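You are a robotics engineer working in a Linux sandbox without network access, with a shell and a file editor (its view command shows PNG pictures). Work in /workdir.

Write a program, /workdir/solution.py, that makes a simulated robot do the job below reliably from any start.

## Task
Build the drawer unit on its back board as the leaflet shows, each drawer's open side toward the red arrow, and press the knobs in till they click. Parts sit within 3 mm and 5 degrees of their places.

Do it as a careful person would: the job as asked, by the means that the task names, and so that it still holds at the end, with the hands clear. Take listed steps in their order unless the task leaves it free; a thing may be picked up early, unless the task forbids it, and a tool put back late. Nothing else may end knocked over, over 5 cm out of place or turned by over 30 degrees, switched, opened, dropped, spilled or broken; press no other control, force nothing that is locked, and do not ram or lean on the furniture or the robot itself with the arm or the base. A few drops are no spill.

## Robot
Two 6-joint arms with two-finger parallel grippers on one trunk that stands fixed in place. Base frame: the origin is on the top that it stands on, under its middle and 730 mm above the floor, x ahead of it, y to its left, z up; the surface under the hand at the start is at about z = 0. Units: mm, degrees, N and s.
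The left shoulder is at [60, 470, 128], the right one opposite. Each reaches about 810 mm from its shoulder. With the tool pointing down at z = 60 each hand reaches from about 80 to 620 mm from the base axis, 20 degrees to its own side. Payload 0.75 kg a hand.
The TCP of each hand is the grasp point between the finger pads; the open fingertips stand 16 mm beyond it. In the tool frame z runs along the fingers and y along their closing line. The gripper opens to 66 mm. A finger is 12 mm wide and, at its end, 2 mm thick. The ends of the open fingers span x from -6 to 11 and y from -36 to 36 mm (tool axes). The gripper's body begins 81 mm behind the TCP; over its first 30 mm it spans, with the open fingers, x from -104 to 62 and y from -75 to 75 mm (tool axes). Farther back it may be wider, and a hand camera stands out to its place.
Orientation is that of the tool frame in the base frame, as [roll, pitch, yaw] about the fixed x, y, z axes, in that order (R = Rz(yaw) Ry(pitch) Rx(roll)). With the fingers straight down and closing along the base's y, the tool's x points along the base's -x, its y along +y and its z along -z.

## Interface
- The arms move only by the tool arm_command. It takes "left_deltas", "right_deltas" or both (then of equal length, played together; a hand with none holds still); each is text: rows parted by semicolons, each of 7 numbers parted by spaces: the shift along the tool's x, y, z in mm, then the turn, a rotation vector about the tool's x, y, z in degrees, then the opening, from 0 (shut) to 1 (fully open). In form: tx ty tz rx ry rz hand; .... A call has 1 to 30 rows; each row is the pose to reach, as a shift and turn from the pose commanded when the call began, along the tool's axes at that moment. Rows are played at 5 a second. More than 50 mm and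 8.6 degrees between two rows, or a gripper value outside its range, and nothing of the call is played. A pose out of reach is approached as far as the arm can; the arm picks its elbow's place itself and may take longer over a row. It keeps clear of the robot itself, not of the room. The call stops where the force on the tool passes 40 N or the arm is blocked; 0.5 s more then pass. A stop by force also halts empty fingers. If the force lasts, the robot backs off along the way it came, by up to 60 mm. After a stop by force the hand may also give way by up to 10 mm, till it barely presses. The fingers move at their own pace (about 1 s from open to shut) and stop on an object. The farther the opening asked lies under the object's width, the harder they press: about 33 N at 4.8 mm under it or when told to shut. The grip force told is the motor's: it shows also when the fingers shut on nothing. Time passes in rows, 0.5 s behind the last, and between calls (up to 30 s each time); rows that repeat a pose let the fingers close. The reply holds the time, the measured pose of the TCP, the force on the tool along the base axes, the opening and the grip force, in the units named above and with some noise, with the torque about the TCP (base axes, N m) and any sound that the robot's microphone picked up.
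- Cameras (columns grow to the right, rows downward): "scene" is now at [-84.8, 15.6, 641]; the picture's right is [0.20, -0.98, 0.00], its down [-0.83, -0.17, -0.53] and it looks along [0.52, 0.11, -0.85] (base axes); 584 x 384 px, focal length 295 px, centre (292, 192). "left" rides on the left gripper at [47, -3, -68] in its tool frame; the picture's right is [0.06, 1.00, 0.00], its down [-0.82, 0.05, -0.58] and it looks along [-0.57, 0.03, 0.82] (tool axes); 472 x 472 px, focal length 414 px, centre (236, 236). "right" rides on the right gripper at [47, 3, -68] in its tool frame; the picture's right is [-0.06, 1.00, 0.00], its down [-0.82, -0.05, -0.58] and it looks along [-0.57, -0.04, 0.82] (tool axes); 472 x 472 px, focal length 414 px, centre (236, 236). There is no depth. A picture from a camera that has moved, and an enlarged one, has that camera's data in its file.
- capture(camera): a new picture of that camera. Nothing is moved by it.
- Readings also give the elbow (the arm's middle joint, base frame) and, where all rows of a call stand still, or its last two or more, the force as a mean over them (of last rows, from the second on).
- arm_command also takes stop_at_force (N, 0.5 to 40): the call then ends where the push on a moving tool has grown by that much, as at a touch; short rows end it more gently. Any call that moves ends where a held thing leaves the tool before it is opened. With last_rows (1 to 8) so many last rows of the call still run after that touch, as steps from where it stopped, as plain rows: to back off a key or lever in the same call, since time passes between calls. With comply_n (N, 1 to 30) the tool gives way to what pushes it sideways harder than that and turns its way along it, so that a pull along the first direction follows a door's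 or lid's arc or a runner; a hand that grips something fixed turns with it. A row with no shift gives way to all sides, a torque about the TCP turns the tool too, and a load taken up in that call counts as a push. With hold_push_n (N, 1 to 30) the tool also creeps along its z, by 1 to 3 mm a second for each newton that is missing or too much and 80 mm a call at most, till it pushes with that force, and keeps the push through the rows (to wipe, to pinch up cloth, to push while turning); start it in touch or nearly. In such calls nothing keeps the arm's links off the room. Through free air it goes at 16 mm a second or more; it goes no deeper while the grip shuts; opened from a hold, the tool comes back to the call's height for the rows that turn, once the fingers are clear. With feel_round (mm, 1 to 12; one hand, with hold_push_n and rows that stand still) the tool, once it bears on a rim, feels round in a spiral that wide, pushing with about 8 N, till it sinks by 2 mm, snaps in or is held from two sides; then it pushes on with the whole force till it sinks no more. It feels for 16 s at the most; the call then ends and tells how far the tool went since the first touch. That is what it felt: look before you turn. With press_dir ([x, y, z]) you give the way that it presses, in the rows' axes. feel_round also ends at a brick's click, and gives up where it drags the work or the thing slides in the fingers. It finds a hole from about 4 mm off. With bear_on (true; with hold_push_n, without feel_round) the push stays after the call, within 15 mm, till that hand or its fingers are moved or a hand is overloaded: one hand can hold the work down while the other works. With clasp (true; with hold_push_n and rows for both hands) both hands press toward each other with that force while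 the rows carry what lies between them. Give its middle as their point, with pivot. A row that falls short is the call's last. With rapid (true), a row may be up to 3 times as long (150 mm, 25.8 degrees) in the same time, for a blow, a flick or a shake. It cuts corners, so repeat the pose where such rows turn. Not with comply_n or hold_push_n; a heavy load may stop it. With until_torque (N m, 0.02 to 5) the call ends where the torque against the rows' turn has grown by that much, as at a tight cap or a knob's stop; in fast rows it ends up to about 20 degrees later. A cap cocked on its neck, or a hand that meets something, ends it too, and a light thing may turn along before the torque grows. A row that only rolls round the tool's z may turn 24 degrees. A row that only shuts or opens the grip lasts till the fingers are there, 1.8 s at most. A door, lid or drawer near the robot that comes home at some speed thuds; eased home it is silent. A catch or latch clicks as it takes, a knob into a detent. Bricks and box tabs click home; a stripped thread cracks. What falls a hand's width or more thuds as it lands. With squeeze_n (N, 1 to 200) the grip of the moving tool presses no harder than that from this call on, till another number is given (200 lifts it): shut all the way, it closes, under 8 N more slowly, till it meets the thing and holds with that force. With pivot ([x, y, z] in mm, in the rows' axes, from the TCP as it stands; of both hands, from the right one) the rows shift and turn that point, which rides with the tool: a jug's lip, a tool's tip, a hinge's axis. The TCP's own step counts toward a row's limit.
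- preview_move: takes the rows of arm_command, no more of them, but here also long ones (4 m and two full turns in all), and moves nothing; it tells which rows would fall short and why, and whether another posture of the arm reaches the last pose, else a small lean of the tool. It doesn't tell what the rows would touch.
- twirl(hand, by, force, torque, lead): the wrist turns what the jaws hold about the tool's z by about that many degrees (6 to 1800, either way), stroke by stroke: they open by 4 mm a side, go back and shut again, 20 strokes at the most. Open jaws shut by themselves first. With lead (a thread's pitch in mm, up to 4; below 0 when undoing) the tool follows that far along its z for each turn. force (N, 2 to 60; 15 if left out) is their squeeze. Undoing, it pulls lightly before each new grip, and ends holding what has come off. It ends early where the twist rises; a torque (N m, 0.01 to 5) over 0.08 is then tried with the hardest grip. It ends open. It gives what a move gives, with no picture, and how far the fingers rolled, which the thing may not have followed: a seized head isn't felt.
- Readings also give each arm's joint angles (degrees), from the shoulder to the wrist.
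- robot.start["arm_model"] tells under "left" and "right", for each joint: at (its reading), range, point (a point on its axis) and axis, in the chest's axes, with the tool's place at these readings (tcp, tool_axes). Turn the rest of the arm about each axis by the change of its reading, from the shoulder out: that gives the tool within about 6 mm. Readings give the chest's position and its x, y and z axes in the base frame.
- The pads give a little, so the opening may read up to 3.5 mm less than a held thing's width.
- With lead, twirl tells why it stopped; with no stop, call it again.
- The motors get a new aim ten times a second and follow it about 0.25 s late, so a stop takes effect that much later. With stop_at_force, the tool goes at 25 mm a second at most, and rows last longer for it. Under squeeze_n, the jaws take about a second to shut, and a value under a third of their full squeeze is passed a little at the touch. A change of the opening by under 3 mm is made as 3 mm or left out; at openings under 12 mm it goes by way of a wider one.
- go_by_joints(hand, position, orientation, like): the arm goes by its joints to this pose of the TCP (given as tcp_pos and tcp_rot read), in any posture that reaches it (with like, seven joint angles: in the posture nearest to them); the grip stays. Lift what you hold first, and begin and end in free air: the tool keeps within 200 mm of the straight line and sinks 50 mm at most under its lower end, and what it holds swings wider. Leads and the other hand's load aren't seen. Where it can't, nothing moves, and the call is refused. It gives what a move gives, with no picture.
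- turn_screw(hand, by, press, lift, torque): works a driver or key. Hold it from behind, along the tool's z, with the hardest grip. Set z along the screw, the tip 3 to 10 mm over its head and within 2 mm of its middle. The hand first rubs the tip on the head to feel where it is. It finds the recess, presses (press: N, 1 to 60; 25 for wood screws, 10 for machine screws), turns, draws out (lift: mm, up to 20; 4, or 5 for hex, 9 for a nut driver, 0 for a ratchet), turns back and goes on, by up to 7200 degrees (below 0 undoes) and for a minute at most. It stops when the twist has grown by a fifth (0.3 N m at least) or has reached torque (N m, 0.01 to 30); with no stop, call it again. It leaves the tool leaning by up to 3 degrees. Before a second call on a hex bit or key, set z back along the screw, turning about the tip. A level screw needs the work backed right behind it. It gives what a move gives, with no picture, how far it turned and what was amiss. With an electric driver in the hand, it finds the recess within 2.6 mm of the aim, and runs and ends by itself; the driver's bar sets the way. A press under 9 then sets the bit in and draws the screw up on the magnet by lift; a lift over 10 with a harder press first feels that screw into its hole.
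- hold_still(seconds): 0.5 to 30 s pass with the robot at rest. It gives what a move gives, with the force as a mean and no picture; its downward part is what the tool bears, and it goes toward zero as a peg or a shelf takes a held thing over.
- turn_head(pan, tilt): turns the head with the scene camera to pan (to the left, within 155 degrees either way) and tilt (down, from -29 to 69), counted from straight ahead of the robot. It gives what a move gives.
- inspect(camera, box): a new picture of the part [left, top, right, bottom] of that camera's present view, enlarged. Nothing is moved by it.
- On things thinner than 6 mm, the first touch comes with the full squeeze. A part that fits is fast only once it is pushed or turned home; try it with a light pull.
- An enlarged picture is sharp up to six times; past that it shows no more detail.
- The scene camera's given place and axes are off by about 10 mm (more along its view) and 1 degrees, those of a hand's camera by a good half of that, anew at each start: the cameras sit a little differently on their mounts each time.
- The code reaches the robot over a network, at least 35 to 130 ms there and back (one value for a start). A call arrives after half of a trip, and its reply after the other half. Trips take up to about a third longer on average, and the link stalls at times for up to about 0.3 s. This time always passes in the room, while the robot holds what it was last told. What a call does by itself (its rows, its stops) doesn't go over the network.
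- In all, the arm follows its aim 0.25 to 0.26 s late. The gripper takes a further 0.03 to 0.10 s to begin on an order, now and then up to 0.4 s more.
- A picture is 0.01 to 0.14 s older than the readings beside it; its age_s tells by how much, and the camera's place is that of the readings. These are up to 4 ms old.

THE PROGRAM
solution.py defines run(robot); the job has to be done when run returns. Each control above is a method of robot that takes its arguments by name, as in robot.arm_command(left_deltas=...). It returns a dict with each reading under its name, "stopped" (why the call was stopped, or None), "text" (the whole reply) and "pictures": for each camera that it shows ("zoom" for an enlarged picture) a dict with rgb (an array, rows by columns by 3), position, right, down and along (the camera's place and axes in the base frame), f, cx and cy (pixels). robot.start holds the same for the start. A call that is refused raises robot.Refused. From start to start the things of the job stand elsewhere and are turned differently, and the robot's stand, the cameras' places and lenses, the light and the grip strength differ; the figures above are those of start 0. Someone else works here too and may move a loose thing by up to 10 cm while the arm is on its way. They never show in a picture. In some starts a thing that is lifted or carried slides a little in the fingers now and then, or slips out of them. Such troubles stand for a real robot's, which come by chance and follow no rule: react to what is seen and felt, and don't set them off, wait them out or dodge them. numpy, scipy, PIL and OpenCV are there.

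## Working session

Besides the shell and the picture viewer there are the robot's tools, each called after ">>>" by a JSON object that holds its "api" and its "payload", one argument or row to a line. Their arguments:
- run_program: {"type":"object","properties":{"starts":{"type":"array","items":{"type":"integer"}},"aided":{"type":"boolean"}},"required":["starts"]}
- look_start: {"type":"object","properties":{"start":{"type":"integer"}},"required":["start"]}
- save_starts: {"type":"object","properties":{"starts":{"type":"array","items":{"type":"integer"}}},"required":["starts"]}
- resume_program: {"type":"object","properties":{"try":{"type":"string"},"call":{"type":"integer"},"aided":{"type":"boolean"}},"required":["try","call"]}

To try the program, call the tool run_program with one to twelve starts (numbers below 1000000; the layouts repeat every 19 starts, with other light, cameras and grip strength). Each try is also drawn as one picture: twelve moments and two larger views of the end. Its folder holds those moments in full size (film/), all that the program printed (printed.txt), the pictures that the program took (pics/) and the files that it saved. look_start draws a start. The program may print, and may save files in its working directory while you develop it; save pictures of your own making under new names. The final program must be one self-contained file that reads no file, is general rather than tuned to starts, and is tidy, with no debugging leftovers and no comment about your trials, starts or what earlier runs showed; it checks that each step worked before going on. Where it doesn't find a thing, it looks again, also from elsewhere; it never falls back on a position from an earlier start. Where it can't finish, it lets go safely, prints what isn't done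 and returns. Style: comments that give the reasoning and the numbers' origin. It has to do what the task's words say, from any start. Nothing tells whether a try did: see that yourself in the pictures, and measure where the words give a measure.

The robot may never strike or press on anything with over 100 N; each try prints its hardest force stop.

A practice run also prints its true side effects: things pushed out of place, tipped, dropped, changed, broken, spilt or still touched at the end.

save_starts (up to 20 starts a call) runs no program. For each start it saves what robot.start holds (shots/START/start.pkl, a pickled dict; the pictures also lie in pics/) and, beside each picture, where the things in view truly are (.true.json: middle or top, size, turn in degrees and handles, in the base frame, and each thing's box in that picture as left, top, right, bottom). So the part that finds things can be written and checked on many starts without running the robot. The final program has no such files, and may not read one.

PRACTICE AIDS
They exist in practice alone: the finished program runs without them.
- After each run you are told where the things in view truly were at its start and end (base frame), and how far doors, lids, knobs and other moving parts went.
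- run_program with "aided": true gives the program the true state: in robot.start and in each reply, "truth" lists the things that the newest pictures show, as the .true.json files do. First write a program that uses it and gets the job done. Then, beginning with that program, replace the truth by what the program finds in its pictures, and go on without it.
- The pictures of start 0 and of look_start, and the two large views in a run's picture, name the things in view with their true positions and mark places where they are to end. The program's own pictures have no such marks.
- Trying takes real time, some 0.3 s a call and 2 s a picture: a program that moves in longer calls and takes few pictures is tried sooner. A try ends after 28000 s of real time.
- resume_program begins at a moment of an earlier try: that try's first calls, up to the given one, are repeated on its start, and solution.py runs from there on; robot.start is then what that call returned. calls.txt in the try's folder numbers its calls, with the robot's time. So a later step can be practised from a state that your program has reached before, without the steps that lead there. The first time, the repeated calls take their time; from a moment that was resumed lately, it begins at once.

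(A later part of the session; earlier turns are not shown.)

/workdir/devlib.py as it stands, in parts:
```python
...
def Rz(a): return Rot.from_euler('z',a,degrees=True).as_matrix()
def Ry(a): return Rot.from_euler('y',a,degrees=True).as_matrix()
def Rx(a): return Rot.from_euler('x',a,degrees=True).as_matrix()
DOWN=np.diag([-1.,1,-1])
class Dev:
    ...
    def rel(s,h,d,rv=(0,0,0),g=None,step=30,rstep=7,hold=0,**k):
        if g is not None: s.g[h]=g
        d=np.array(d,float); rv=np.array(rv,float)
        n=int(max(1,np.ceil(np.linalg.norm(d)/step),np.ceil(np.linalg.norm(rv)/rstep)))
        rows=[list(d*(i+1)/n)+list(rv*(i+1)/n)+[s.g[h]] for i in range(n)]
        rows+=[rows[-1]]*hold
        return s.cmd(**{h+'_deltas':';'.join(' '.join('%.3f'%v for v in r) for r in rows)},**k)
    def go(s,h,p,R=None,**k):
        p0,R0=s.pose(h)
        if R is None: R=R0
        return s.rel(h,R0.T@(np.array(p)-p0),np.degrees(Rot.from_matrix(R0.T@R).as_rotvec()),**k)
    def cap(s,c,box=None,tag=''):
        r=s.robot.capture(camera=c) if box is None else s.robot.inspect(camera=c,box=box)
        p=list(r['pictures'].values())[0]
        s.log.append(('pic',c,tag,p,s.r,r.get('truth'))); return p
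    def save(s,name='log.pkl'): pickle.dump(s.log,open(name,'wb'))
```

View /workdir/tmp/b.png

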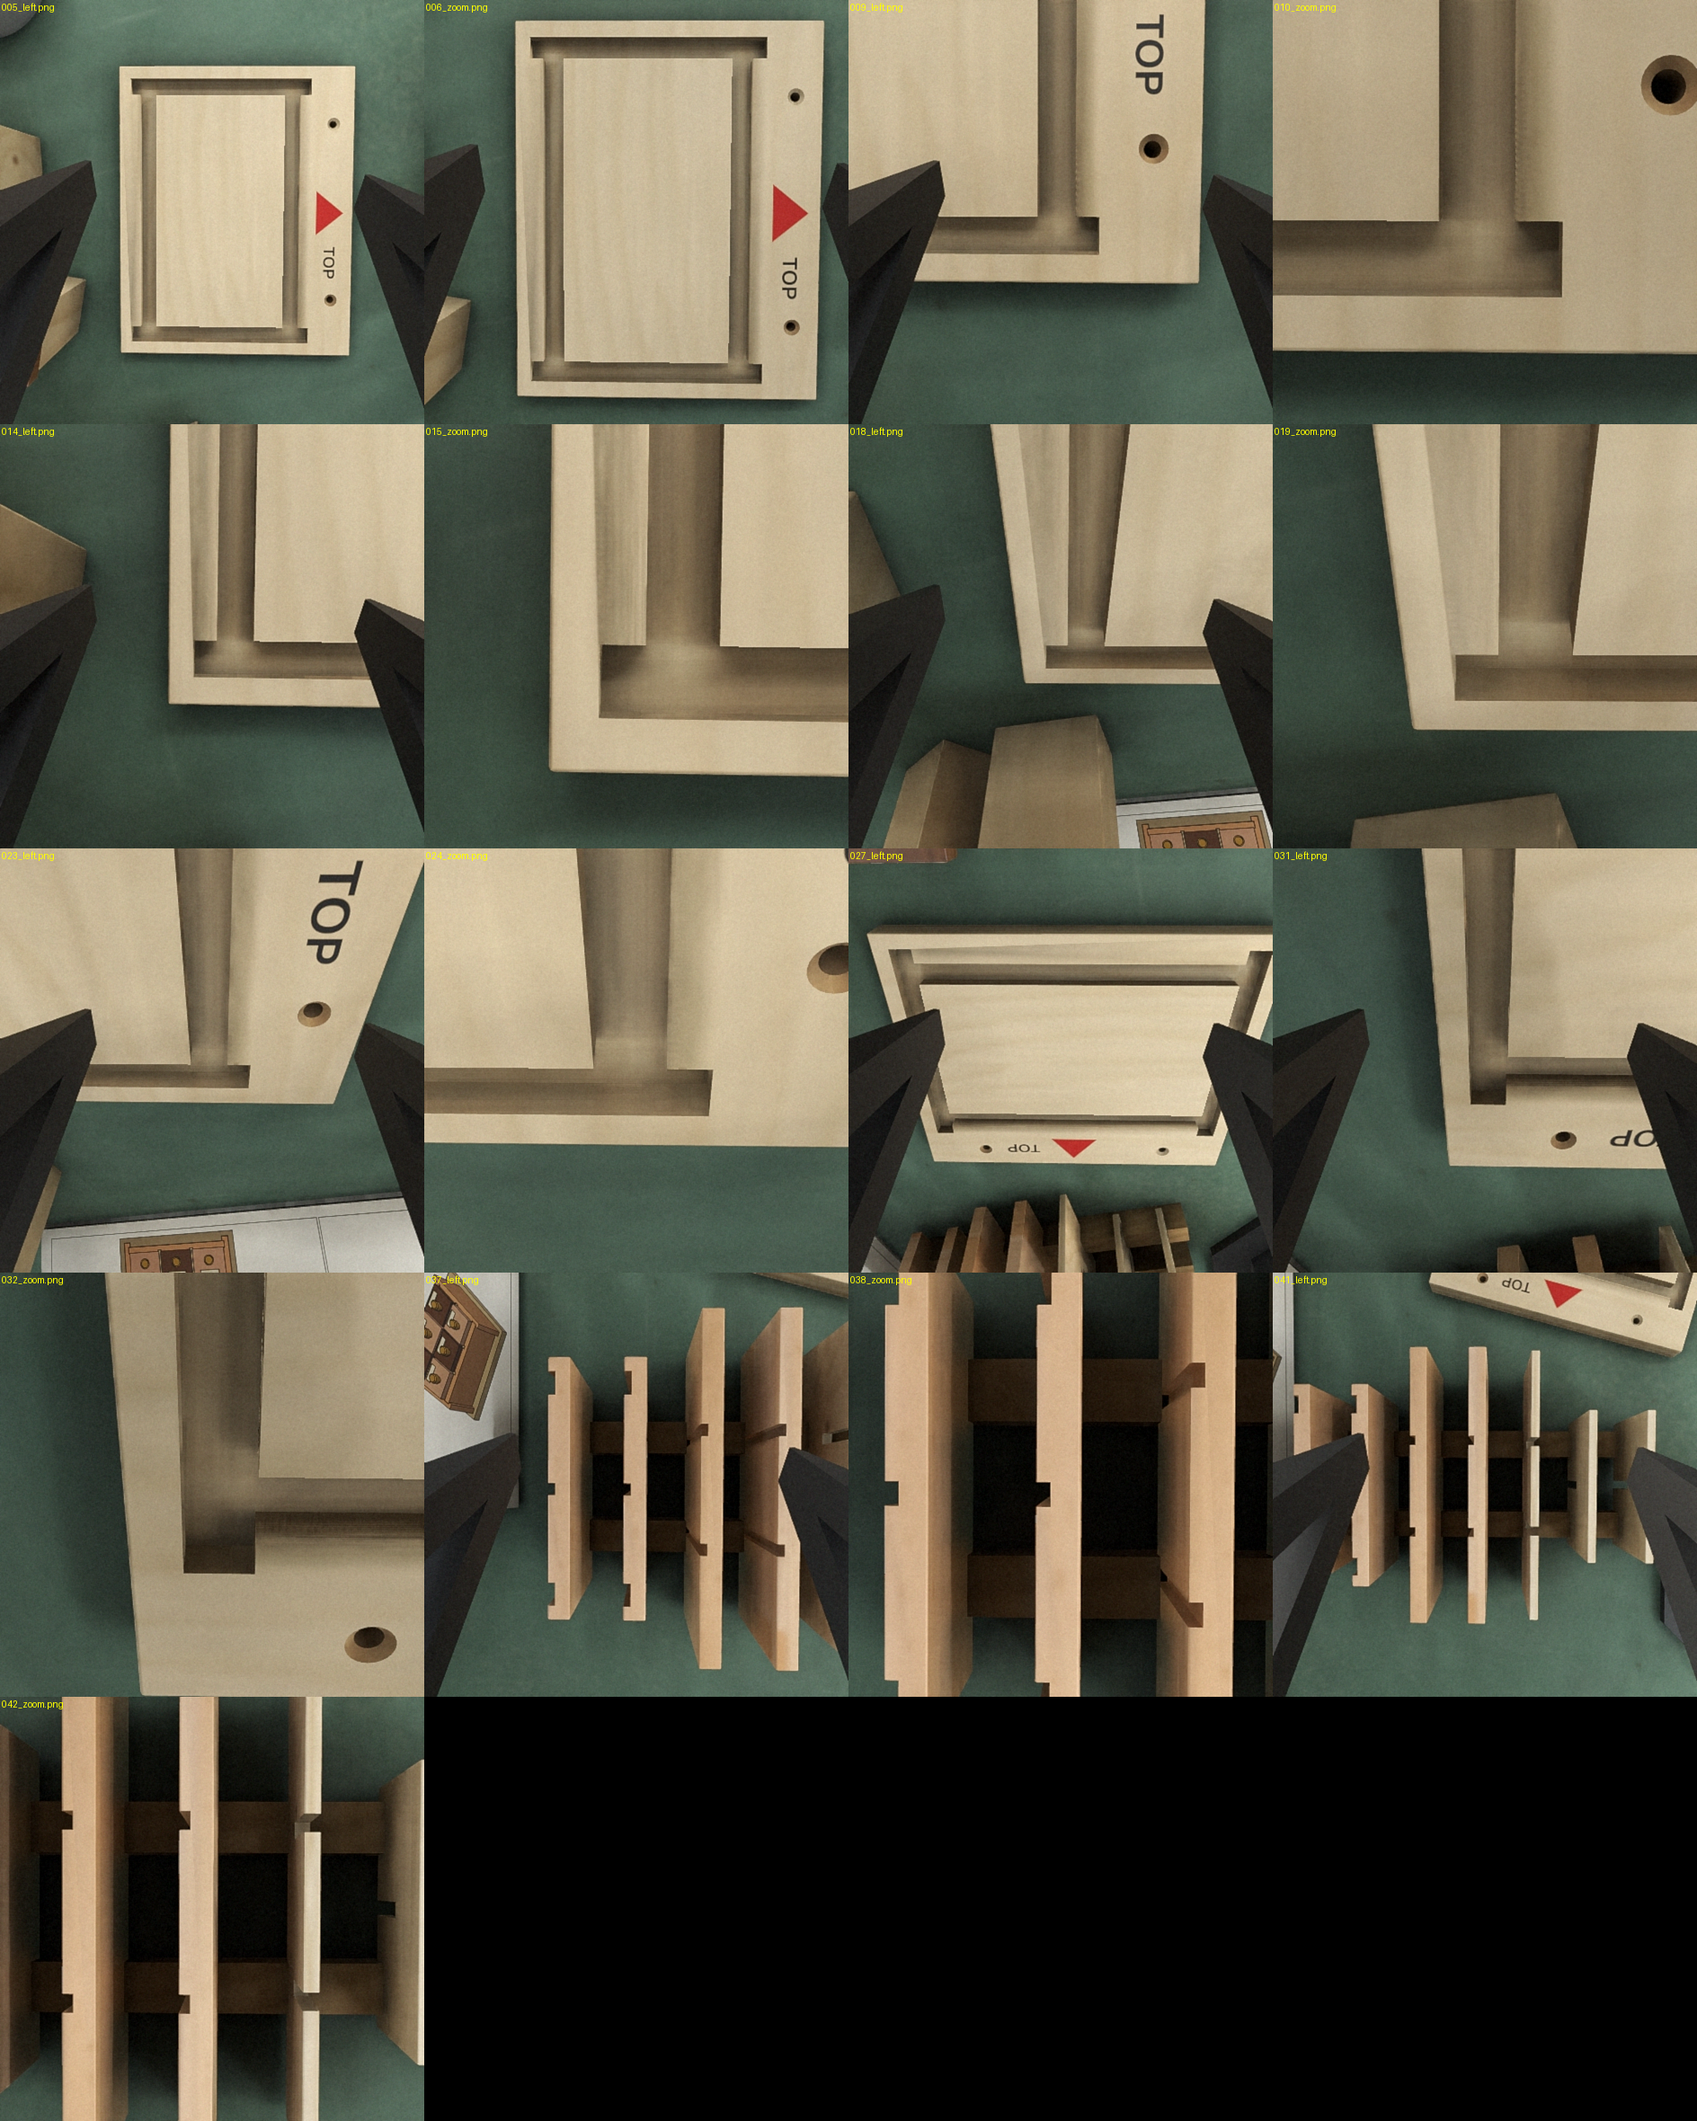

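```bash
cd /workdir && cat > meas.py <<'E'
import cv2,numpy as np,json
from scipy.ndimage import map_coordinates,gaussian_filter1d
def load(f):
    im=cv2.imread(f+'.png')[:,:,::-1].astype(float); j=json.load(open(f+'.json')); return im,j
def fitline(im,a,b,rng=5):
    a=np.array(a,float);b=np.array(b,float);d=(b-a)/np.linalg.norm(b-a);n=np.array([-d[1],d[0]])
    P=[]
    for t in np.linspace(.08,.92,60):
        p=a+(b-a)*t; s=np.arange(-rng,rng+.01,.1); q=p+s[:,None]*n
        v=map_coordinates(im[:,:,0],[q[:,1]-.5,q[:,0]-.5],order=3)
        g=np.abs(gaussian_filter1d(v,7,order=1)); P.append(q[np.argmax(g)])
    P=np.array(P); l=cv2.fitLine(P.astype(np.float32),cv2.DIST_HUBER,0,.01,.01).ravel()
    r=(P-l[2:])@np.array([-l[1],l[0]])
    print('  line resid',r.std().round(2),np.polyfit(np.linspace(-1,1,60),r,2).round(2))
    return np.cross([l[2],l[3],1],[l[2]+l[0],l[3]+l[1],1])
def quad(im,c):
    L=[fitline(im,c[i],c[(i+1)%4]) for i in range(4)]
    C=[np.cross(L[i-1],L[i]) for i in range(4)]
    return np.array([p[:2]/p[2] for p in C])
if __name__=='__main__':
    im,j=load('runs/004_start0/pics/006_zoom'); print(j)
    k=1888/1725
    c=np.array([[524,21],[837,21],[829,405],[526,402]])*k-[472,0]
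    C=quad(im,c); print(C)
    O=np.array([[-115,-92.5],[-115,92.5],[115,92.5],[115,-92.5]])
    K=np.array([[j['f'],0,j['cx']],[0,j['f'],j['cy']],[0,0,1]])
    ok,rv,tv=cv2.solvePnP(np.c_[O,np.zeros(4)],C,K,None)
    print(tv.ravel(),(cv2.projectPoints(np.c_[O,np.zeros(4)],rv,tv,K,None)[0][:,0]-C).round(2))
    H=cv2.getPerspectiveTransform(O.astype(np.float32),C.astype(np.float32))
    def prof(a,b,w):
        a=np.array(a,float);b=np.array(b,float);L=np.linalg.norm(b-a);d=(b-a)/L;n=np.array([-d[1],d[0]])
        s=np.arange(0,L,.05);V=0
        for o in np.linspace(-w,w,15):
            q=cv2.perspectiveTransform((a+s[:,None]*d+o*n)[None],H)[0]
            V=V+map_coordinates(im[:,:,1],[q[:,1]-.5,q[:,0]-.5],order=3)/15
        g=gaussian_filter1d(V,5,order=1)*20
        from scipy.signal import find_peaks
        pk,_=find_peaks(abs(g),height=8)
        print(a,b,[((a+s[i]*d)[np.argmax(abs(d))].round(2).item(),int(g[i])) for i in pk])
    prof([-120,-10],[120,-10],20)
    prof([-40,-97],[-40,97],20)
    prof([60,-97],[60,97],5)
    prof([-99,-97],[-99,97],3)
    prof([99,-97],[99,97],3)
    prof([0,40],[0,97],.3)
    prof([-30,68],[30,68],.3)
    prof([-90,75],[90,75],.3)
    prof([-70,60],[-70,90],.3)
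    S=4;xs,ys=np.meshgrid(np.arange(-120,120,1/S),np.arange(100,-100,-1/S))
    q=cv2.perspectiveTransform(np.stack([xs,ys],-1),H)
    cv2.imwrite('tmp/a.png',cv2.remap(im[:,:,::-1].astype(np.uint8),(q[...,0]-.5).astype(np.float32),(q[...,1]-.5).astype(np.float32),cv2.INTER_CUBIC))
E
python3 meas.py
```

```text
{'position': [234.3, 139.8, 319.5], 'right': [0.2128, 0.9764, 0.0378], 'down': [0.9766, -0.2137, 0.0225], 'along': [0.03, 0.0321, -0.9991], 'f': 542.5, 'cx': 236.0, 'cy': 236.0, 'age_s': 0.016}
  line resid 0.07 [ 0.06 -0.04 -0.03]
  line resid 0.12 [-0.03  0.    0.01]
  line resid 0.1 [ 0.01 -0.01 -0.03]
  line resid 0.16 [-0.26  0.03  0.03]
[[101.09272861  22.9174232 ]
 [445.03984818  22.86494103]
 [435.99905262 444.77517361]
 [103.68394606 440.66757207]]
[1.89323636e+01 2.06004153e-01 2.97064840e+02] [[ 0.02  0.12]
 [ 0.1  -0.03]
 [ 0.02 -0.13]
 [-0.14  0.03]]
[-120.  -10.] [120. -10.] [(-116.1, -12), (-115.0, 141), (-114.0, -12), (-106.25, 22), (-105.3, -174), (-104.15, 11), (-100.0, 9), (-99.15, 12), (-97.75, 11), (-95.9, 10), (-94.45, 10), (-92.65, 103), (-91.75, -10), (91.85, 15), (92.85, -123), (96.1, 9), (96.7, 9), (102.35, -9), (105.55, 104), (113.75, 10), (114.95, -140), (116.2, 10)]
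[-40. -97.] [-40.  97.] [(-93.7, -10), (-92.5, 140), (-89.1, -8), (-74.8, -63), (-73.45, 9), (-71.35, 17), (-66.1, -10), (-63.45, 105), (-62.5, -10), (37.25, 9), (38.25, -109), (39.3, 12), (42.3, 9), (46.85, -15), (48.9, -15), (50.25, 65), (91.4, 9), (92.45, -128), (93.75, 10)]
[ 60. -97.] [60. 97.] [(-93.7, -9), (-92.45, 125), (-85.4, -42), (-81.45, 8), (-80.1, 8), (-79.25, 8), (-74.85, -54), (-73.3, 11), (-71.45, 15), (-66.95, -9), (-65.5, -10), (-64.3, -11), (-63.1, 139), (-62.15, -18), (37.3, 13), (38.2, -129), (39.35, 13), (40.65, 9), (46.85, -16), (49.0, -18), (50.4, 55), (54.4, 10), (56.95, 12), (91.5, 12), (92.5, -142), (93.65, 14)]
[-99. -97.] [-99.  97.] [(-93.6, -9), (-92.35, 121), (-83.3, -111), (-78.5, 8), (-76.8, 10), (-74.7, 8), (54.35, -9), (58.9, 152), (60.0, -12), (91.45, 9), (92.4, -129), (93.55, 12)]
[ 99. -97.] [99. 97.] [(-93.75, -9), (-92.45, 132), (-91.35, -9), (-84.35, -39), (-83.15, -87), (-81.95, 11), (-78.95, 11), (-77.4, 12), (49.6, -10), (53.6, -8), (55.2, -9), (57.05, -24), (58.9, 144), (60.0, -15), (91.35, 12), (92.45, -118), (93.7, 10)]
[ 0. 40.] [ 0. 97.] [(42.9, 9), (47.15, -15), (48.65, -10), (50.45, 62), (54.2, 10), (56.0, 11), (58.0, 11), (64.05, -126), (70.65, -9), (84.95, 105), (91.3, 15), (92.4, -131), (93.65, 14), (95.0, -39), (96.05, 8)]
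[-30.  68.] [30. 68.] [(-14.0, -116), (1.3, -8), (5.95, 8), (10.8, 8), (14.15, 97), (26.1, 8)]
[-90.  75.] [90. 75.] [(-76.25, 9), (-74.65, -85), (-73.45, 14), (-72.3, -108), (-68.6, -12), (-67.3, 159), (-65.25, 11), (-47.75, -8), (-46.55, 9), (-43.65, 9), (-8.2, -106), (8.5, 94), (28.7, 9), (30.1, -144), (31.5, 173), (32.55, -26), (34.15, 16), (35.15, -166), (36.65, 140), (41.15, 11), (42.25, -167), (43.7, 162), (45.55, -154), (47.05, 126), (50.45, -100), (52.1, 133), (53.65, -8), (55.95, 8), (58.65, 9), (64.6, 14), (65.6, -115), (67.1, -61), (70.05, 14), (72.1, 89), (74.8, 53), (79.25, -11)]
[-70.  60.] [-70.  90.] [(71.65, -59), (73.3, -134), (74.5, 13), (78.85, 136), (79.8, -11), (81.65, 68)]
```

View /workdir/tmp/a.png

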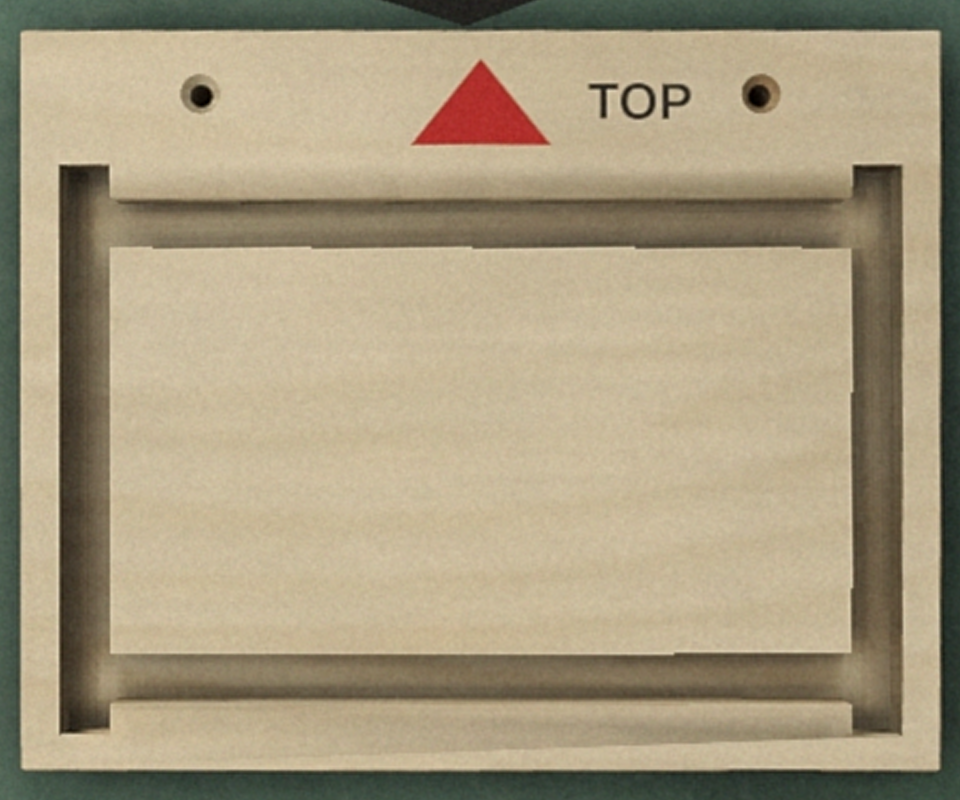

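```bash
cd /workdir && cat > exp.py <<'E'
def run(robot):
    D=Dev(robot)
    h='left'
    D.go(h,[250,150,130],DOWN); D.go(h,[250,150,130],DOWN)
    def show(tag):
        r=D.r; print(tag,r['t'],r[h+'_tcp_pos'],r[h+'_tcp_rot'],r[h+'_contact_force'],r[h+'_joint angles'])
    show('at')
    for k in range(3):
        D.r=robot.hold_still(seconds=1); show('still')
    for ax in range(3):
        for sg in [1]*7+[-1]*14+[1]*7:
            d=np.zeros(3); d[ax]=sg*1.5
            D.rel(h,d); show('ax%d %+d'%(ax,sg))
    for sg in [1]*5+[-1]*10+[1]*5:
        D.rel(h,[0,0,0],[0,0,.3*sg]); show('yaw %+d'%sg)
    D.save()
E
cat devlib.py exp.py > solution.py
```

```text
(no output)
```

>>> {"api": "run_program", "payload": {
  "starts": [0]
}}

```text
start 0: the program ran to its end; ended at 89 s after 109 calls; force stops 0; side effects: none; picture: runs/005_start0/film.png
truly, at the start (base frame, mm): grooved back board middle [241.0, 149.0, 9.0], turned -15.0 degrees; short divider middle [207.0, 385.0, 46.0], turned -90.0 degrees; short divider middle [248.0, 385.0, 46.0], turned -90.0 degrees; long divider middle [289.0, 385.0, 46.0], turned -90.0 degrees; cross board middle [330.0, 385.0, 50.0], turned -90.0 degrees; cross board middle [371.0, 385.0, 50.0], turned -90.0 degrees; side board middle [412.0, 385.0, 50.0], turned -90.0 degrees; side board middle [453.0, 385.0, 50.0], turned -90.0 degrees; pale drawer middle [155.0, -26.0, 44.0], turned -102.0 degrees; dark drawer middle [170.0, -136.0, 44.0], turned -119.0 degrees; pale drawer middle [301.0, -169.0, 44.0], turned -86.0 degrees; dark drawer middle [274.0, -24.0, 44.0], turned -114.0 degrees; pale drawer middle [434.0, 46.0, 44.0], turned -83.0 degrees; dark drawer middle [425.0, -52.0, 44.0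], turned -55.0 degrees; brass knob middle [210.0, -215.0, 23.0], turned 90.0 degrees; brass knob middle [220.0, -264.0, 9.0], turned 30.0 degrees
truly, at the end (base frame, mm): grooved back board middle [241.0, 149.0, 9.0], turned -15.0 degrees; short divider middle [207.0, 385.0, 46.0], turned -90.0 degrees; short divider middle [248.0, 385.0, 46.0], turned -90.0 degrees; long divider middle [289.0, 385.0, 46.0], turned -90.0 degrees; cross board middle [330.0, 385.0, 50.0], turned -90.0 degrees; cross board middle [371.0, 385.0, 50.0], turned -90.0 degrees; side board middle [412.0, 385.0, 50.0], turned -90.0 degrees; side board middle [453.0, 385.0, 50.0], turned -90.0 degrees; pale drawer middle [155.0, -26.0, 44.0], turned -102.0 degrees; dark drawer middle [170.0, -136.0, 44.0], turned -119.0 degrees; pale drawer middle [301.0, -169.0, 44.0], turned -86.0 degrees; dark drawer middle [274.0, -24.0, 44.0], turned -114.0 degrees; pale drawer middle [434.0, 46.0, 44.0], turned -83.0 degrees; dark drawer middle [425.0, -52.0, 44.0], turned -55.0 degrees; brass knob middle [210.0, -215.0, 23.0], turned 90.0 degrees; brass knob middle [220.0, -264.0, 9.0], turned 30.0 degrees
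.4, 122.8] [178.9, -0.4, -179.9] [3.4, -7.5, 2.2] [59.6, 6.8, 0.0, 102.0, -0.2, 72.4, 59.7]
ax2 +1 73.7 [250.3, 147.5, 121.9] [179.0, -0.4, -179.9] [4.1, -7.3, 3.2] [59.6, 6.7, 0.0, 102.1, -0.2, 72.2, 59.7]
yaw +1 74.5 [250.2, 147.6, 121.8] [179.0, -0.4, -179.9] [3.8, -6.1, 1.6] [59.6, 6.7, 0.0, 102.2, -0.2, 72.1, 59.7]
yaw +1 75.2 [250.2, 147.3, 120.6] [179.1, -0.3, 179.8] [4.4, -7.0, 2.1] [59.6, 6.7, 0.0, 102.4, -0.2, 71.8, 59.4]
yaw +1 76.0 [250.1, 147.8, 120.6] [179.0, -0.3, 179.6] [2.5, -4.0, -1.0] [59.6, 6.7, 0.0, 102.5, -0.2, 71.9, 59.2]
yaw +1 76.8 [249.8, 148.0, 120.8] [179.0, -0.3, 179.2] [4.7, -7.2, 1.3] [59.6, 6.7, 0.0, 102.5, -0.2, 71.9, 58.8]
yaw +1 77.6 [249.7, 148.0, 120.8] [179.0, -0.3, 178.7] [5.3, -7.6, 1.8] [59.6, 6.7, 0.0, 102.5, -0.2, 71.9, 58.3]
yaw -1 78.4 [249.6, 148.1, 120.7] [179.0, -0.3, 178.7] [3.6, -7.8, 0.9] [59.6, 6.7, 0.0, 102.5, -0.2, 71.8, 58.3]
yaw -1 79.2 [249.6, 148.2, 120.7] [179.0, -0.3, 178.9] [3.7, -7.9, 2.6] [59.6, 6.7, 0.0, 102.6, -0.2, 71.8, 58.5]
yaw -1 79.9 [249.6, 148.3, 120.6] [179.0, -0.3, 178.9] [3.2, -7.1, 1.4] [59.6, 6.7, 0.0, 102.6, -0.2, 71.8, 58.5]
yaw -1 80.7 [249.6, 148.4, 120.6] [179.0, -0.3, 179.2] [2.8, -7.2, 1.3] [59.6, 6.7, 0.0, 102.6, -0.2, 71.8, 58.8]
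yaw -1 81.5 [249.5, 148.5, 120.6] [179.0, -0.3, 179.7] [5.2, -8.1, 1.3] [59.6, 6.6, 0.0, 102.6, -0.2, 71.8, 59.3]
yaw -1 82.3 [249.5, 148.5, 120.5] [179.0, -0.3, -179.8] [2.9, -3.5, 0.5] [59.6, 6.6, 0.0, 102.6, -0.2, 71.8, 59.8]
yaw -1 83.1 [249.4, 148.5, 120.6] [179.0, -0.3, -179.8] [2.4, -3.3, 0.3] [59.6, 6.6, 0.0, 102.7, -0.2, 71.8, 59.8]
yaw -1 83.9 [249.5, 148.5, 120.6] [179.0, -0.3, -179.5] [1.5, -2.5, 0.0] [59.6, 6.6, 0.0, 102.7, -0.2, 71.8, 60.1]
yaw -1 84.7 [249.7, 148.2, 120.6] [179.1, -0.2, -179.2] [1.8, -3.9, 1.9] [59.6, 6.6, 0.0, 102.7, -0.2, 71.7, 60.4]
yaw -1 85.4 [249.7, 148.2, 120.6] [179.1, -0.2, -178.8] [0.5, -0.5, -1.1] [59.6, 6.6, 0.0, 102.7, -0.2, 71.7, 60.8]
yaw +1 86.2 [249.7, 148.3, 120.6] [179.1, -0.2, -178.8] [0.5, -0.8, -1.0] [59.6, 6.6, 0.0, 102.7, -0.2, 71.7, 60.8]
yaw +1 87.0 [249.2, 148.6, 120.8] [179.0, -0.4, -179.3] [-0.6, 0.0, -2.1] [59.6, 6.6, 0.0, 102.7, -0.1, 71.8, 60.2]
yaw +1 87.8 [249.1, 148.8, 120.9] [179.0, -0.5, -179.3] [-2.0, 3.3, -2.4] [59.6, 6.6, 0.0, 102.6, 0.0, 71.9, 60.2]
yaw +1 88.6 [249.3, 148.4, 120.9] [179.1, -0.4, -179.7] [2.3, -5.6, 1.9] [59.6, 6.6, 0.0, 102.6, 0.0, 71.8, 59.8]
yaw +1 89.3 [249.3, 148.4, 120.9] [179.1, -0.4, -179.7] [3.0, -4.4, 0.2] [59.6, 6.6, 0.0, 102.7, 0.0, 71.8, 59.8]
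```

```bash
cd /workdir; cat runs/005_start0/printed.txt | tr -d '[],' 
```

```text
at 2.9 249.7 149.3 129.9 -179.9 0.2 -179.9 0.8 0.1 4.0 59.5 5.1 0.0 102.7 -0.1 72.0 59.5
still 4.4 249.0 149.3 129.0 180.0 0.1 -179.9 0.5 2.3 3.1 59.5 5.2 0.0 102.8 -0.1 72.0 59.6
still 6.0 248.9 149.3 128.7 179.9 0.1 -179.9 -0.7 1.7 2.5 59.5 5.3 0.0 102.8 -0.1 72.0 59.6
still 7.6 248.7 149.7 128.4 179.9 0.1 -179.9 -0.3 1.7 2.5 59.5 5.3 0.0 102.8 -0.1 72.0 59.6
ax0 +1 8.4 248.6 149.7 128.3 179.9 0.1 -179.9 -0.2 2.3 2.4 59.6 5.3 0.0 102.8 -0.1 72.0 59.6
ax0 +1 9.2 247.1 149.1 127.8 179.8 0.1 -179.9 2.2 -1.5 4.5 59.8 5.3 0.0 102.9 -0.1 71.9 59.9
ax0 +1 9.9 245.8 148.6 127.4 179.8 0.0 -179.9 1.8 -2.1 2.7 60.0 5.3 0.0 103.0 -0.1 71.9 60.1
ax0 +1 10.7 245.3 149.3 126.5 179.6 -0.1 -179.9 3.4 -3.0 4.0 60.1 5.3 0.0 103.1 -0.1 71.9 60.1
ax0 +1 11.5 243.2 148.6 126.0 179.6 -0.1 -179.9 2.9 -2.6 4.1 60.4 5.3 0.0 103.3 -0.1 71.9 60.5
ax0 +1 12.3 241.4 148.0 124.9 179.5 -0.1 -179.9 3.0 -4.1 4.3 60.7 5.3 0.0 103.4 -0.1 71.7 60.7
ax0 +1 13.1 240.9 148.0 125.1 179.5 -0.1 -179.9 2.2 -4.2 3.7 60.8 5.3 0.0 103.5 -0.1 71.7 60.8
ax0 -1 13.9 240.8 148.1 124.9 179.5 -0.1 -179.9 1.0 -1.8 2.8 60.8 5.3 0.0 103.5 -0.1 71.7 60.8
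ax0 -1 14.7 241.2 148.3 124.8 179.5 -0.1 -179.9 0.7 -2.0 2.6 60.7 5.3 0.0 103.5 -0.1 71.7 60.8
ax0 -1 15.4 241.9 148.9 124.5 179.5 -0.1 -179.9 -3.5 4.3 -1.4 60.5 5.3 0.0 103.5 -0.1 71.7 60.6
ax0 -1 16.2 243.4 149.2 124.9 179.5 -0.1 -179.9 -4.7 5.9 -0.9 60.3 5.4 0.0 103.5 -0.1 71.7 60.4
ax0 -1 17.0 244.4 149.6 124.7 179.5 -0.1 -179.9 -4.6 6.9 -1.1 60.1 5.4 0.0 103.4 -0.1 71.7 60.2
ax0 -1 17.8 246.1 150.4 124.6 179.5 -0.1 -179.9 -4.9 8.8 -1.2 59.9 5.4 0.0 103.4 -0.1 71.7 60.0
ax0 -1 18.6 247.0 150.1 124.1 179.4 -0.1 -179.9 -5.5 9.5 -1.5 59.8 5.6 0.0 103.2 -0.1 71.7 59.9
ax0 -1 19.4 249.1 149.2 124.4 179.6 -0.1 -179.9 -6.7 9.2 -3.1 59.5 5.8 0.0 102.9 -0.1 71.7 59.6
ax0 -1 20.1 250.0 149.6 124.1 179.5 -0.1 -179.9 -7.0 8.4 -2.3 59.4 5.9 0.0 102.8 -0.1 71.7 59.5
ax0 -1 20.9 251.3 149.9 123.7 179.5 -0.1 -179.9 -6.6 8.8 -1.6 59.2 6.0 0.0 102.8 -0.1 71.7 59.3
ax0 -1 21.7 253.3 149.1 124.5 179.6 0.0 -179.9 -5.6 9.9 -2.2 59.0 6.2 0.0 102.4 -0.1 71.8 59.1
ax0 -1 22.5 255.9 149.5 124.5 179.6 -0.1 -179.9 -7.3 9.4 -2.6 58.6 6.4 0.0 102.1 -0.1 71.9 58.7
ax0 -1 23.3 257.1 149.7 124.3 179.5 -0.1 -179.9 -6.5 9.4 -1.9 58.5 6.5 0.0 102.0 -0.1 72.0 58.5
ax0 -1 24.1 258.0 149.9 124.9 179.6 -0.1 -179.9 -6.0 9.1 -2.9 58.3 6.5 0.0 101.9 -0.1 72.0 58.4
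ax0 +1 24.9 258.1 149.8 125.0 179.6 -0.1 -179.9 -5.6 7.3 -0.7 58.3 6.5 0.0 101.9 -0.1 72.0 58.4
ax0 +1 25.6 258.1 149.8 125.1 179.6 0.0 -179.9 -1.3 2.7 0.8 58.3 6.5 0.0 101.9 -0.1 72.0 58.4
ax0 +1 26.4 256.8 149.0 125.0 179.6 -0.1 -179.9 -0.1 1.6 2.0 58.6 6.5 0.0 101.9 -0.1 72.0 58.7
ax0 +1 27.2 256.4 148.9 124.9 179.6 -0.1 -179.9 2.2 -2.7 2.6 58.6 6.5 0.0 101.9 -0.1 72.0 58.7
ax0 +1 28.0 254.0 148.5 124.0 179.4 -0.1 -179.9 2.8 -4.7 3.2 59.0 6.5 0.0 102.1 -0.1 72.0 59.0
ax0 +1 28.8 253.1 148.4 123.5 179.4 -0.2 -179.9 3.5 -3.0 1.5 59.1 6.5 0.0 102.2 -0.1 72.0 59.2
ax0 +1 29.6 251.0 148.7 122.0 179.2 -0.3 -179.9 4.4 -6.2 2.6 59.3 6.5 0.0 102.5 -0.1 71.9 59.4
ax1 +1 30.3 250.3 149.1 121.6 179.1 -0.4 -179.9 3.7 -7.1 2.6 59.4 6.5 0.0 102.6 -0.1 71.9 59.5
ax1 +1 31.1 249.3 150.8 119.3 178.8 -0.5 -179.9 5.1 -8.5 1.3 59.4 6.5 0.0 103.0 -0.1 71.8 59.5
ax1 +1 31.9 249.2 151.1 119.0 178.8 -0.5 -179.9 4.7 -9.8 0.7 59.4 6.5 0.0 103.1 -0.1 71.8 59.5
ax1 +1 32.7 249.1 153.2 117.3 178.5 -0.7 -179.9 5.0 -10.6 0.8 59.3 6.5 0.0 103.5 -0.1 71.7 59.3
ax1 +1 33.5 248.9 154.5 116.8 178.4 -0.8 -179.9 5.9 -10.5 -0.4 59.2 6.4 0.0 103.8 -0.1 71.7 59.3
ax1 +1 34.3 249.6 156.3 116.3 178.4 -0.8 -179.9 5.8 -11.6 0.3 58.9 6.1 0.0 104.1 -0.1 71.5 59.0
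ax1 +1 35.0 249.2 157.0 115.8 178.4 -0.8 -179.9 7.0 -10.8 0.5 58.9 6.0 0.0 104.4 -0.1 71.4 59.0
ax1 -1 35.8 249.3 157.1 115.9 178.4 -0.8 -179.9 2.2 -4.1 -3.7 58.9 6.0 0.0 104.4 -0.1 71.4 59.0
ax1 -1 36.6 249.4 157.1 116.1 178.4 -0.7 -179.9 1.3 -2.1 -4.6 58.9 6.0 0.0 104.4 -0.1 71.4 59.0
ax1 -1 37.4 249.4 157.0 116.3 178.4 -0.7 -179.9 -1.3 1.5 -4.2 58.9 6.0 0.0 104.3 -0.1 71.4 59.0
ax1 -1 38.2 249.1 155.2 118.0 178.7 -0.6 -179.9 -2.6 5.3 -3.2 59.1 6.0 0.0 104.0 -0.1 71.4 59.2
ax1 -1 39.1 249.9 153.9 119.0 178.9 -0.4 -179.9 -3.2 6.1 -4.7 59.1 6.0 0.0 103.8 -0.1 71.4 59.2
ax1 -1 39.9 249.5 152.6 120.2 179.1 -0.3 -179.9 -4.0 6.5 -4.3 59.2 6.0 0.0 103.6 -0.1 71.4 59.3
ax1 -1 40.7 249.5 151.2 122.3 179.2 -0.2 -179.9 -4.1 8.3 -3.1 59.4 6.0 0.0 103.2 -0.1 71.6 59.5
ax1 -1 41.5 249.2 150.4 122.4 179.3 -0.2 -179.9 -3.9 7.8 -3.1 59.5 6.0 0.0 103.1 -0.2 71.7 59.6
ax1 -1 42.2 249.1 149.0 123.5 179.5 -0.1 -179.9 -4.3 9.9 -3.7 59.6 6.0 0.0 102.9 -0.2 71.7 59.7
ax1 -1 43.0 249.3 147.0 124.3 179.6 0.0 -179.9 -5.1 9.7 -3.6 59.7 6.1 0.0 102.5 -0.2 71.7 59.8
ax1 -1 43.8 249.3 145.4 123.9 179.6 0.0 -179.9 -4.7 9.7 -3.1 59.8 6.4 0.0 102.2 -0.2 71.8 59.9
ax1 -1 44.6 249.7 142.8 124.7 179.6 0.0 -179.9 -5.3 9.4 -2.6 60.0 6.8 0.0 101.5 -0.2 72.1 60.1
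ax1 -1 45.4 249.9 142.2 125.4 179.6 0.0 -179.9 -4.6 10.2 -2.5 60.0 6.9 0.0 101.3 -0.2 72.2 60.1
ax1 -1 46.2 249.7 140.5 125.8 179.6 0.0 -179.9 -3.9 10.0 -2.7 60.1 7.1 0.0 100.9 -0.2 72.3 60.2
ax1 +1 47.0 249.6 140.3 125.5 179.6 0.0 -179.9 -1.2 2.7 0.7 60.2 7.2 0.0 100.9 -0.2 72.4 60.2
ax1 +1 47.7 249.6 140.4 125.5 179.6 0.0 -179.9 1.2 -0.9 1.2 60.2 7.2 0.0 100.9 -0.2 72.3 60.2
ax1 +1 48.5 248.9 141.9 123.6 179.3 -0.2 -179.9 3.9 -5.5 3.9 60.2 7.2 0.0 101.2 -0.2 72.3 60.2
ax1 +1 49.3 248.7 142.3 122.9 179.2 -0.2 -179.9 2.9 -6.1 2.5 60.1 7.2 0.0 101.4 -0.2 72.2 60.2
ax1 +1 50.1 249.1 144.2 120.8 178.9 -0.4 -179.9 4.0 -6.5 2.0 60.0 7.2 0.0 101.8 -0.2 72.1 60.1
ax1 +1 50.9 249.4 145.6 119.9 178.8 -0.5 -179.9 4.2 -7.5 1.6 59.8 7.2 0.0 102.0 -0.2 72.1 59.9
ax1 +1 51.7 248.7 147.1 118.0 178.6 -0.6 -179.9 6.0 -9.9 1.1 59.8 7.2 0.0 102.4 -0.2 72.0 59.9
ax2 +1 52.5 249.1 147.2 117.2 178.7 -0.5 -179.9 3.1 -8.1 1.4 59.8 7.2 0.0 102.6 -0.2 71.7 59.9
ax2 +1 53.2 249.4 147.0 117.1 178.8 -0.5 -179.9 3.2 -6.5 1.7 59.7 7.1 0.0 102.6 -0.2 71.5 59.8
ax2 +1 54.0 249.1 147.7 115.9 178.8 -0.5 -179.9 4.3 -9.6 2.2 59.7 7.1 0.0 102.9 -0.2 71.3 59.8
ax2 +1 54.8 249.4 147.6 114.9 178.9 -0.4 -179.9 4.3 -6.8 2.7 59.7 7.1 0.0 103.1 -0.2 70.9 59.8
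ax2 +1 55.6 249.4 147.5 114.5 179.0 -0.4 -179.9 3.8 -6.5 2.6 59.7 7.1 0.0 103.2 -0.2 70.8 59.8
ax2 +1 56.4 249.6 147.5 113.2 179.2 -0.3 -179.9 2.9 -6.9 2.7 59.7 7.1 0.0 103.4 -0.2 70.3 59.8
ax2 +1 57.2 249.7 147.3 112.7 179.3 -0.2 -179.9 2.9 -4.6 4.0 59.7 7.1 0.0 103.6 -0.2 70.1 59.8
ax2 -1 58.0 249.6 147.4 112.8 179.3 -0.2 -179.9 0.6 -2.6 0.4 59.7 7.1 0.0 103.6 -0.2 70.1 59.8
ax2 -1 58.8 249.0 148.0 112.7 179.1 -0.3 -179.9 -0.1 0.0 -2.4 59.7 7.1 0.0 103.6 -0.2 70.3 59.8
ax2 -1 59.5 248.8 148.7 112.9 178.9 -0.4 -179.9 0.0 2.2 -3.7 59.7 7.1 0.0 103.6 -0.2 70.5 59.8
ax2 -1 60.3 248.6 149.1 113.1 178.8 -0.5 -179.9 -0.4 0.1 -3.4 59.6 7.1 0.0 103.6 -0.2 70.7 59.8
ax2 -1 61.1 248.0 150.0 113.2 178.5 -0.6 -179.9 -1.0 1.6 -5.3 59.6 7.1 0.0 103.5 -0.2 71.1 59.8
ax2 -1 61.9 248.5 149.7 114.6 178.5 -0.6 -179.9 -2.3 2.5 -5.3 59.7 7.1 0.0 103.2 -0.2 71.3 59.8
ax2 -1 62.7 248.2 150.2 114.9 178.4 -0.7 -179.9 -0.6 2.7 -5.9 59.6 7.0 0.0 103.2 -0.2 71.6 59.8
ax2 -1 63.5 248.3 149.7 116.5 178.4 -0.7 -179.9 -1.0 1.4 -5.5 59.6 7.0 0.0 102.9 -0.2 71.9 59.8
ax2 -1 64.2 248.3 150.1 117.2 178.2 -0.8 -179.9 -0.7 0.3 -7.0 59.6 7.0 0.0 102.8 -0.2 72.1 59.8
ax2 -1 65.0 248.0 150.2 117.9 178.1 -0.9 -179.9 -1.0 -0.2 -6.1 59.6 7.0 0.0 102.7 -0.2 72.4 59.7
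ax2 -1 65.8 248.0 150.4 118.9 178.0 -0.9 -179.9 -0.6 -0.7 -7.3 59.6 7.0 0.0 102.5 -0.2 72.7 59.7
ax2 -1 66.6 248.6 149.5 121.1 178.1 -0.9 -179.9 -0.4 -0.5 -6.7 59.6 7.0 0.0 102.0 -0.2 73.1 59.7
ax2 -1 67.4 248.6 149.5 121.5 178.1 -0.9 -179.9 -0.3 0.3 -7.0 59.6 6.9 0.0 102.0 -0.2 73.2 59.7
ax2 -1 68.2 248.7 149.8 123.1 178.0 -1.0 -179.9 -0.3 -0.6 -7.0 59.6 6.9 0.0 101.8 -0.2 73.6 59.7
ax2 +1 69.0 248.7 149.7 123.5 178.0 -0.9 -179.9 2.6 -6.2 -3.2 59.6 6.8 0.0 101.8 -0.2 73.6 59.7
ax2 +1 69.7 249.0 149.3 123.5 178.2 -0.8 -179.9 2.8 -5.6 -0.5 59.6 6.8 0.0 101.8 -0.2 73.4 59.7
ax2 +1 70.5 249.5 148.9 123.6 178.4 -0.7 -179.9 4.0 -8.4 0.7 59.6 6.8 0.0 101.8 -0.2 73.2 59.7
ax2 +1 71.3 249.6 148.4 123.7 178.5 -0.6 -179.9 3.7 -7.6 0.6 59.6 6.8 0.0 101.8 -0.2 73.0 59.7
ax2 +1 72.1 250.0 147.5 123.7 178.8 -0.5 -179.9 4.9 -7.6 2.2 59.6 6.8 0.0 101.8 -0.2 72.7 59.7
ax2 +1 72.9 250.2 147.4 122.8 178.9 -0.4 -179.9 3.4 -7.5 2.2 59.6 6.8 0.0 102.0 -0.2 72.4 59.7
ax2 +1 73.7 250.3 147.5 121.9 179.0 -0.4 -179.9 4.1 -7.3 3.2 59.6 6.7 0.0 102.1 -0.2 72.2 59.7
yaw +1 74.5 250.2 147.6 121.8 179.0 -0.4 -179.9 3.8 -6.1 1.6 59.6 6.7 0.0 102.2 -0.2 72.1 59.7
yaw +1 75.2 250.2 147.3 120.6 179.1 -0.3 179.8 4.4 -7.0 2.1 59.6 6.7 0.0 102.4 -0.2 71.8 59.4
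yaw +1 76.0 250.1 147.8 120.6 179.0 -0.3 179.6 2.5 -4.0 -1.0 59.6 6.7 0.0 102.5 -0.2 71.9 59.2
yaw +1 76.8 249.8 148.0 120.8 179.0 -0.3 179.2 4.7 -7.2 1.3 59.6 6.7 0.0 102.5 -0.2 71.9 58.8
yaw +1 77.6 249.7 148.0 120.8 179.0 -0.3 178.7 5.3 -7.6 1.8 59.6 6.7 0.0 102.5 -0.2 71.9 58.3
yaw -1 78.4 249.6 148.1 120.7 179.0 -0.3 178.7 3.6 -7.8 0.9 59.6 6.7 0.0 102.5 -0.2 71.8 58.3
yaw -1 79.2 249.6 148.2 120.7 179.0 -0.3 178.9 3.7 -7.9 2.6 59.6 6.7 0.0 102.6 -0.2 71.8 58.5
yaw -1 79.9 249.6 148.3 120.6 179.0 -0.3 178.9 3.2 -7.1 1.4 59.6 6.7 0.0 102.6 -0.2 71.8 58.5
yaw -1 80.7 249.6 148.4 120.6 179.0 -0.3 179.2 2.8 -7.2 1.3 59.6 6.7 0.0 102.6 -0.2 71.8 58.8
yaw -1 81.5 249.5 148.5 120.6 179.0 -0.3 179.7 5.2 -8.1 1.3 59.6 6.6 0.0 102.6 -0.2 71.8 59.3
yaw -1 82.3 249.5 148.5 120.5 179.0 -0.3 -179.8 2.9 -3.5 0.5 59.6 6.6 0.0 102.6 -0.2 71.8 59.8
yaw -1 83.1 249.4 148.5 120.6 179.0 -0.3 -179.8 2.4 -3.3 0.3 59.6 6.6 0.0 102.7 -0.2 71.8 59.8
yaw -1 83.9 249.5 148.5 120.6 179.0 -0.3 -179.5 1.5 -2.5 0.0 59.6 6.6 0.0 102.7 -0.2 71.8 60.1
yaw -1 84.7 249.7 148.2 120.6 179.1 -0.2 -179.2 1.8 -3.9 1.9 59.6 6.6 0.0 102.7 -0.2 71.7 60.4
yaw -1 85.4 249.7 148.2 120.6 179.1 -0.2 -178.8 0.5 -0.5 -1.1 59.6 6.6 0.0 102.7 -0.2 71.7 60.8
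yaw +1 86.2 249.7 148.3 120.6 179.1 -0.2 -178.8 0.5 -0.8 -1.0 59.6 6.6 0.0 102.7 -0.2 71.7 60.8
yaw +1 87.0 249.2 148.6 120.8 179.0 -0.4 -179.3 -0.6 0.0 -2.1 59.6 6.6 0.0 102.7 -0.1 71.8 60.2
yaw +1 87.8 249.1 148.8 120.9 179.0 -0.5 -179.3 -2.0 3.3 -2.4 59.6 6.6 0.0 102.6 0.0 71.9 60.2
yaw +1 88.6 249.3 148.4 120.9 179.1 -0.4 -179.7 2.3 -5.6 1.9 59.6 6.6 0.0 102.6 0.0 71.8 59.8
yaw +1 89.3 249.3 148.4 120.9 179.1 -0.4 -179.7 3.0 -4.4 0.2 59.6 6.6 0.0 102.7 0.0 71.8 59.8
```

```bash
cd /workdir && cat > exp.py <<'E'
def run(robot):
    D=Dev(robot)
    B=np.array([241,149,18.])
    al=np.array([-0.568,0.036,0.822])
    def view(h,target,dist,Rt):
        p=np.array(target)-Rt@al*(dist-82.7)
        D.go(h,p,Rt,step=40,rstep=8,hold=2); D.cap(h,tag='cal')
    D.go('right',[280,-400,280],DOWN)
    for yaw,tilt,roll,dist in [(0,34,0,300),(0,10,0,260),(0,-10,0,300),(0,20,20,280),(0,20,-20,280),(45,20,0,260),(90,20,0,260),(90,0,0,300),(90,34,20,240),(45,0,0,240),(0,0,0,230),(-45,0,0,260),(-90,0,0,260),(-90,0,0,400),(-90,34,0,320),(-90,15,20,300),(-90,15,-20,300),(-135,10,0,280),(-180,10,0,260),(-180,30,0,330),(-135,-15,0,380),(-90,-20,0,380),(-45,-20,0,380),(0,34,0,300)]:
        view('left',B,dist,Rz(yaw)@DOWN@Ry(tilt)@Rx(roll))
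    D.go('left',[250,450,280],DOWN)
    for yaw,tilt,roll,dist in [(0,20,-25,330),(45,0,0,330),(90,0,0,330),(90,-20,0,420),(90,15,0,330),(90,0,20,330),(90,0,-20,330),(135,0,0,380),(135,-15,0,450),(60,-20,0,450),(30,-15,0,350)]:
        view('right',B,dist,Rz(yaw)@DOWN@Ry(tilt)@Rx(roll))
    # gripper views
    D.go('right',[270,-120,200],Rz(90)@DOWN@Ry(-55))
    for yaw in (0,-90):
        D.go('left',[270,130,150],Rz(yaw)@DOWN); D.go('left',[270,130,150],Rz(yaw)@DOWN)
        D.cap('right',tag='grip')
    D.rel('left',[0,0,0],g=0,hold=6); D.cap('right',tag='grip')
    for g in (0,.1,.2,.3,.5,.75,1):
        D.rel('left',[0,0,0],g=g,hold=6); D.cap('left',tag='fing'); print(D.r['left_grip_width'])
    D.save()
E
cat devlib.py exp.py > solution.py
```

```text
(no output)
```

>>> {"api": "run_program", "payload": {
  "starts": [0]
}}

```text
start 0: the program ran to its end; ended at 103 s after 95 calls; force stops 0; side effects: none; picture: runs/006_start0/film.png
truly, at the start (base frame, mm): grooved back board middle [241.0, 149.0, 9.0], turned -15.0 degrees; short divider middle [207.0, 385.0, 46.0], turned -90.0 degrees; short divider middle [248.0, 385.0, 46.0], turned -90.0 degrees; long divider middle [289.0, 385.0, 46.0], turned -90.0 degrees; cross board middle [330.0, 385.0, 50.0], turned -90.0 degrees; cross board middle [371.0, 385.0, 50.0], turned -90.0 degrees; side board middle [412.0, 385.0, 50.0], turned -90.0 degrees; side board middle [453.0, 385.0, 50.0], turned -90.0 degrees; pale drawer middle [155.0, -26.0, 44.0], turned -102.0 degrees; dark drawer middle [170.0, -136.0, 44.0], turned -119.0 degrees; pale drawer middle [301.0, -169.0, 44.0], turned -86.0 degrees; dark drawer middle [274.0, -24.0, 44.0], turned -114.0 degrees; pale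 drawer middle [434.0, 46.0, 44.0], turned -83.0 degrees; dark drawer middle [425.0, -52.0, 44.0], turned -55.0 degrees; brass knob middle [210.0, -215.0, 23.0], turned 90.0 degrees; brass knob middle [220.0, -264.0, 9.0], turned 30.0 degrees
truly, at the end (base frame, mm): grooved back board middle [241.0, 149.0, 9.0], turned -15.0 degrees; short divider middle [207.0, 385.0, 46.0], turned -90.0 degrees; short divider middle [248.0, 385.0, 46.0], turned -90.0 degrees; long divider middle [289.0, 385.0, 46.0], turned -90.0 degrees; cross board middle [330.0, 385.0, 50.0], turned -90.0 degrees; cross board middle [371.0, 385.0, 50.0], turned -90.0 degrees; side board middle [412.0, 385.0, 50.0], turned -90.0 degrees; side board middle [453.0, 385.0, 50.0], turned -90.0 degrees; pale drawer middle [155.0, -26.0, 44.0], turned -102.0 degrees; dark drawer middle [170.0, -136.0, 44.0], turned -119.0 degrees; pale drawer middle [301.0, -169.0, 44.0], turned -86.0 degrees; dark drawer middle [274.0, -24.0, 44.0], turned -114.0 degrees; pale drawer middle [434.0, 46.0, 44.0], turned -83.0 degrees; dark drawer middle [425.0, -52.0, 44.0], turned -55.0 degrees; brass knob middle [210.0, -215.0, 23.0], turned 90.0 degrees; brass knob middle [220.0, -264.0, 9.0], turned 30.0 degrees
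0.0
6.0
13.0
20.0
33.0
49.0
66.0
```

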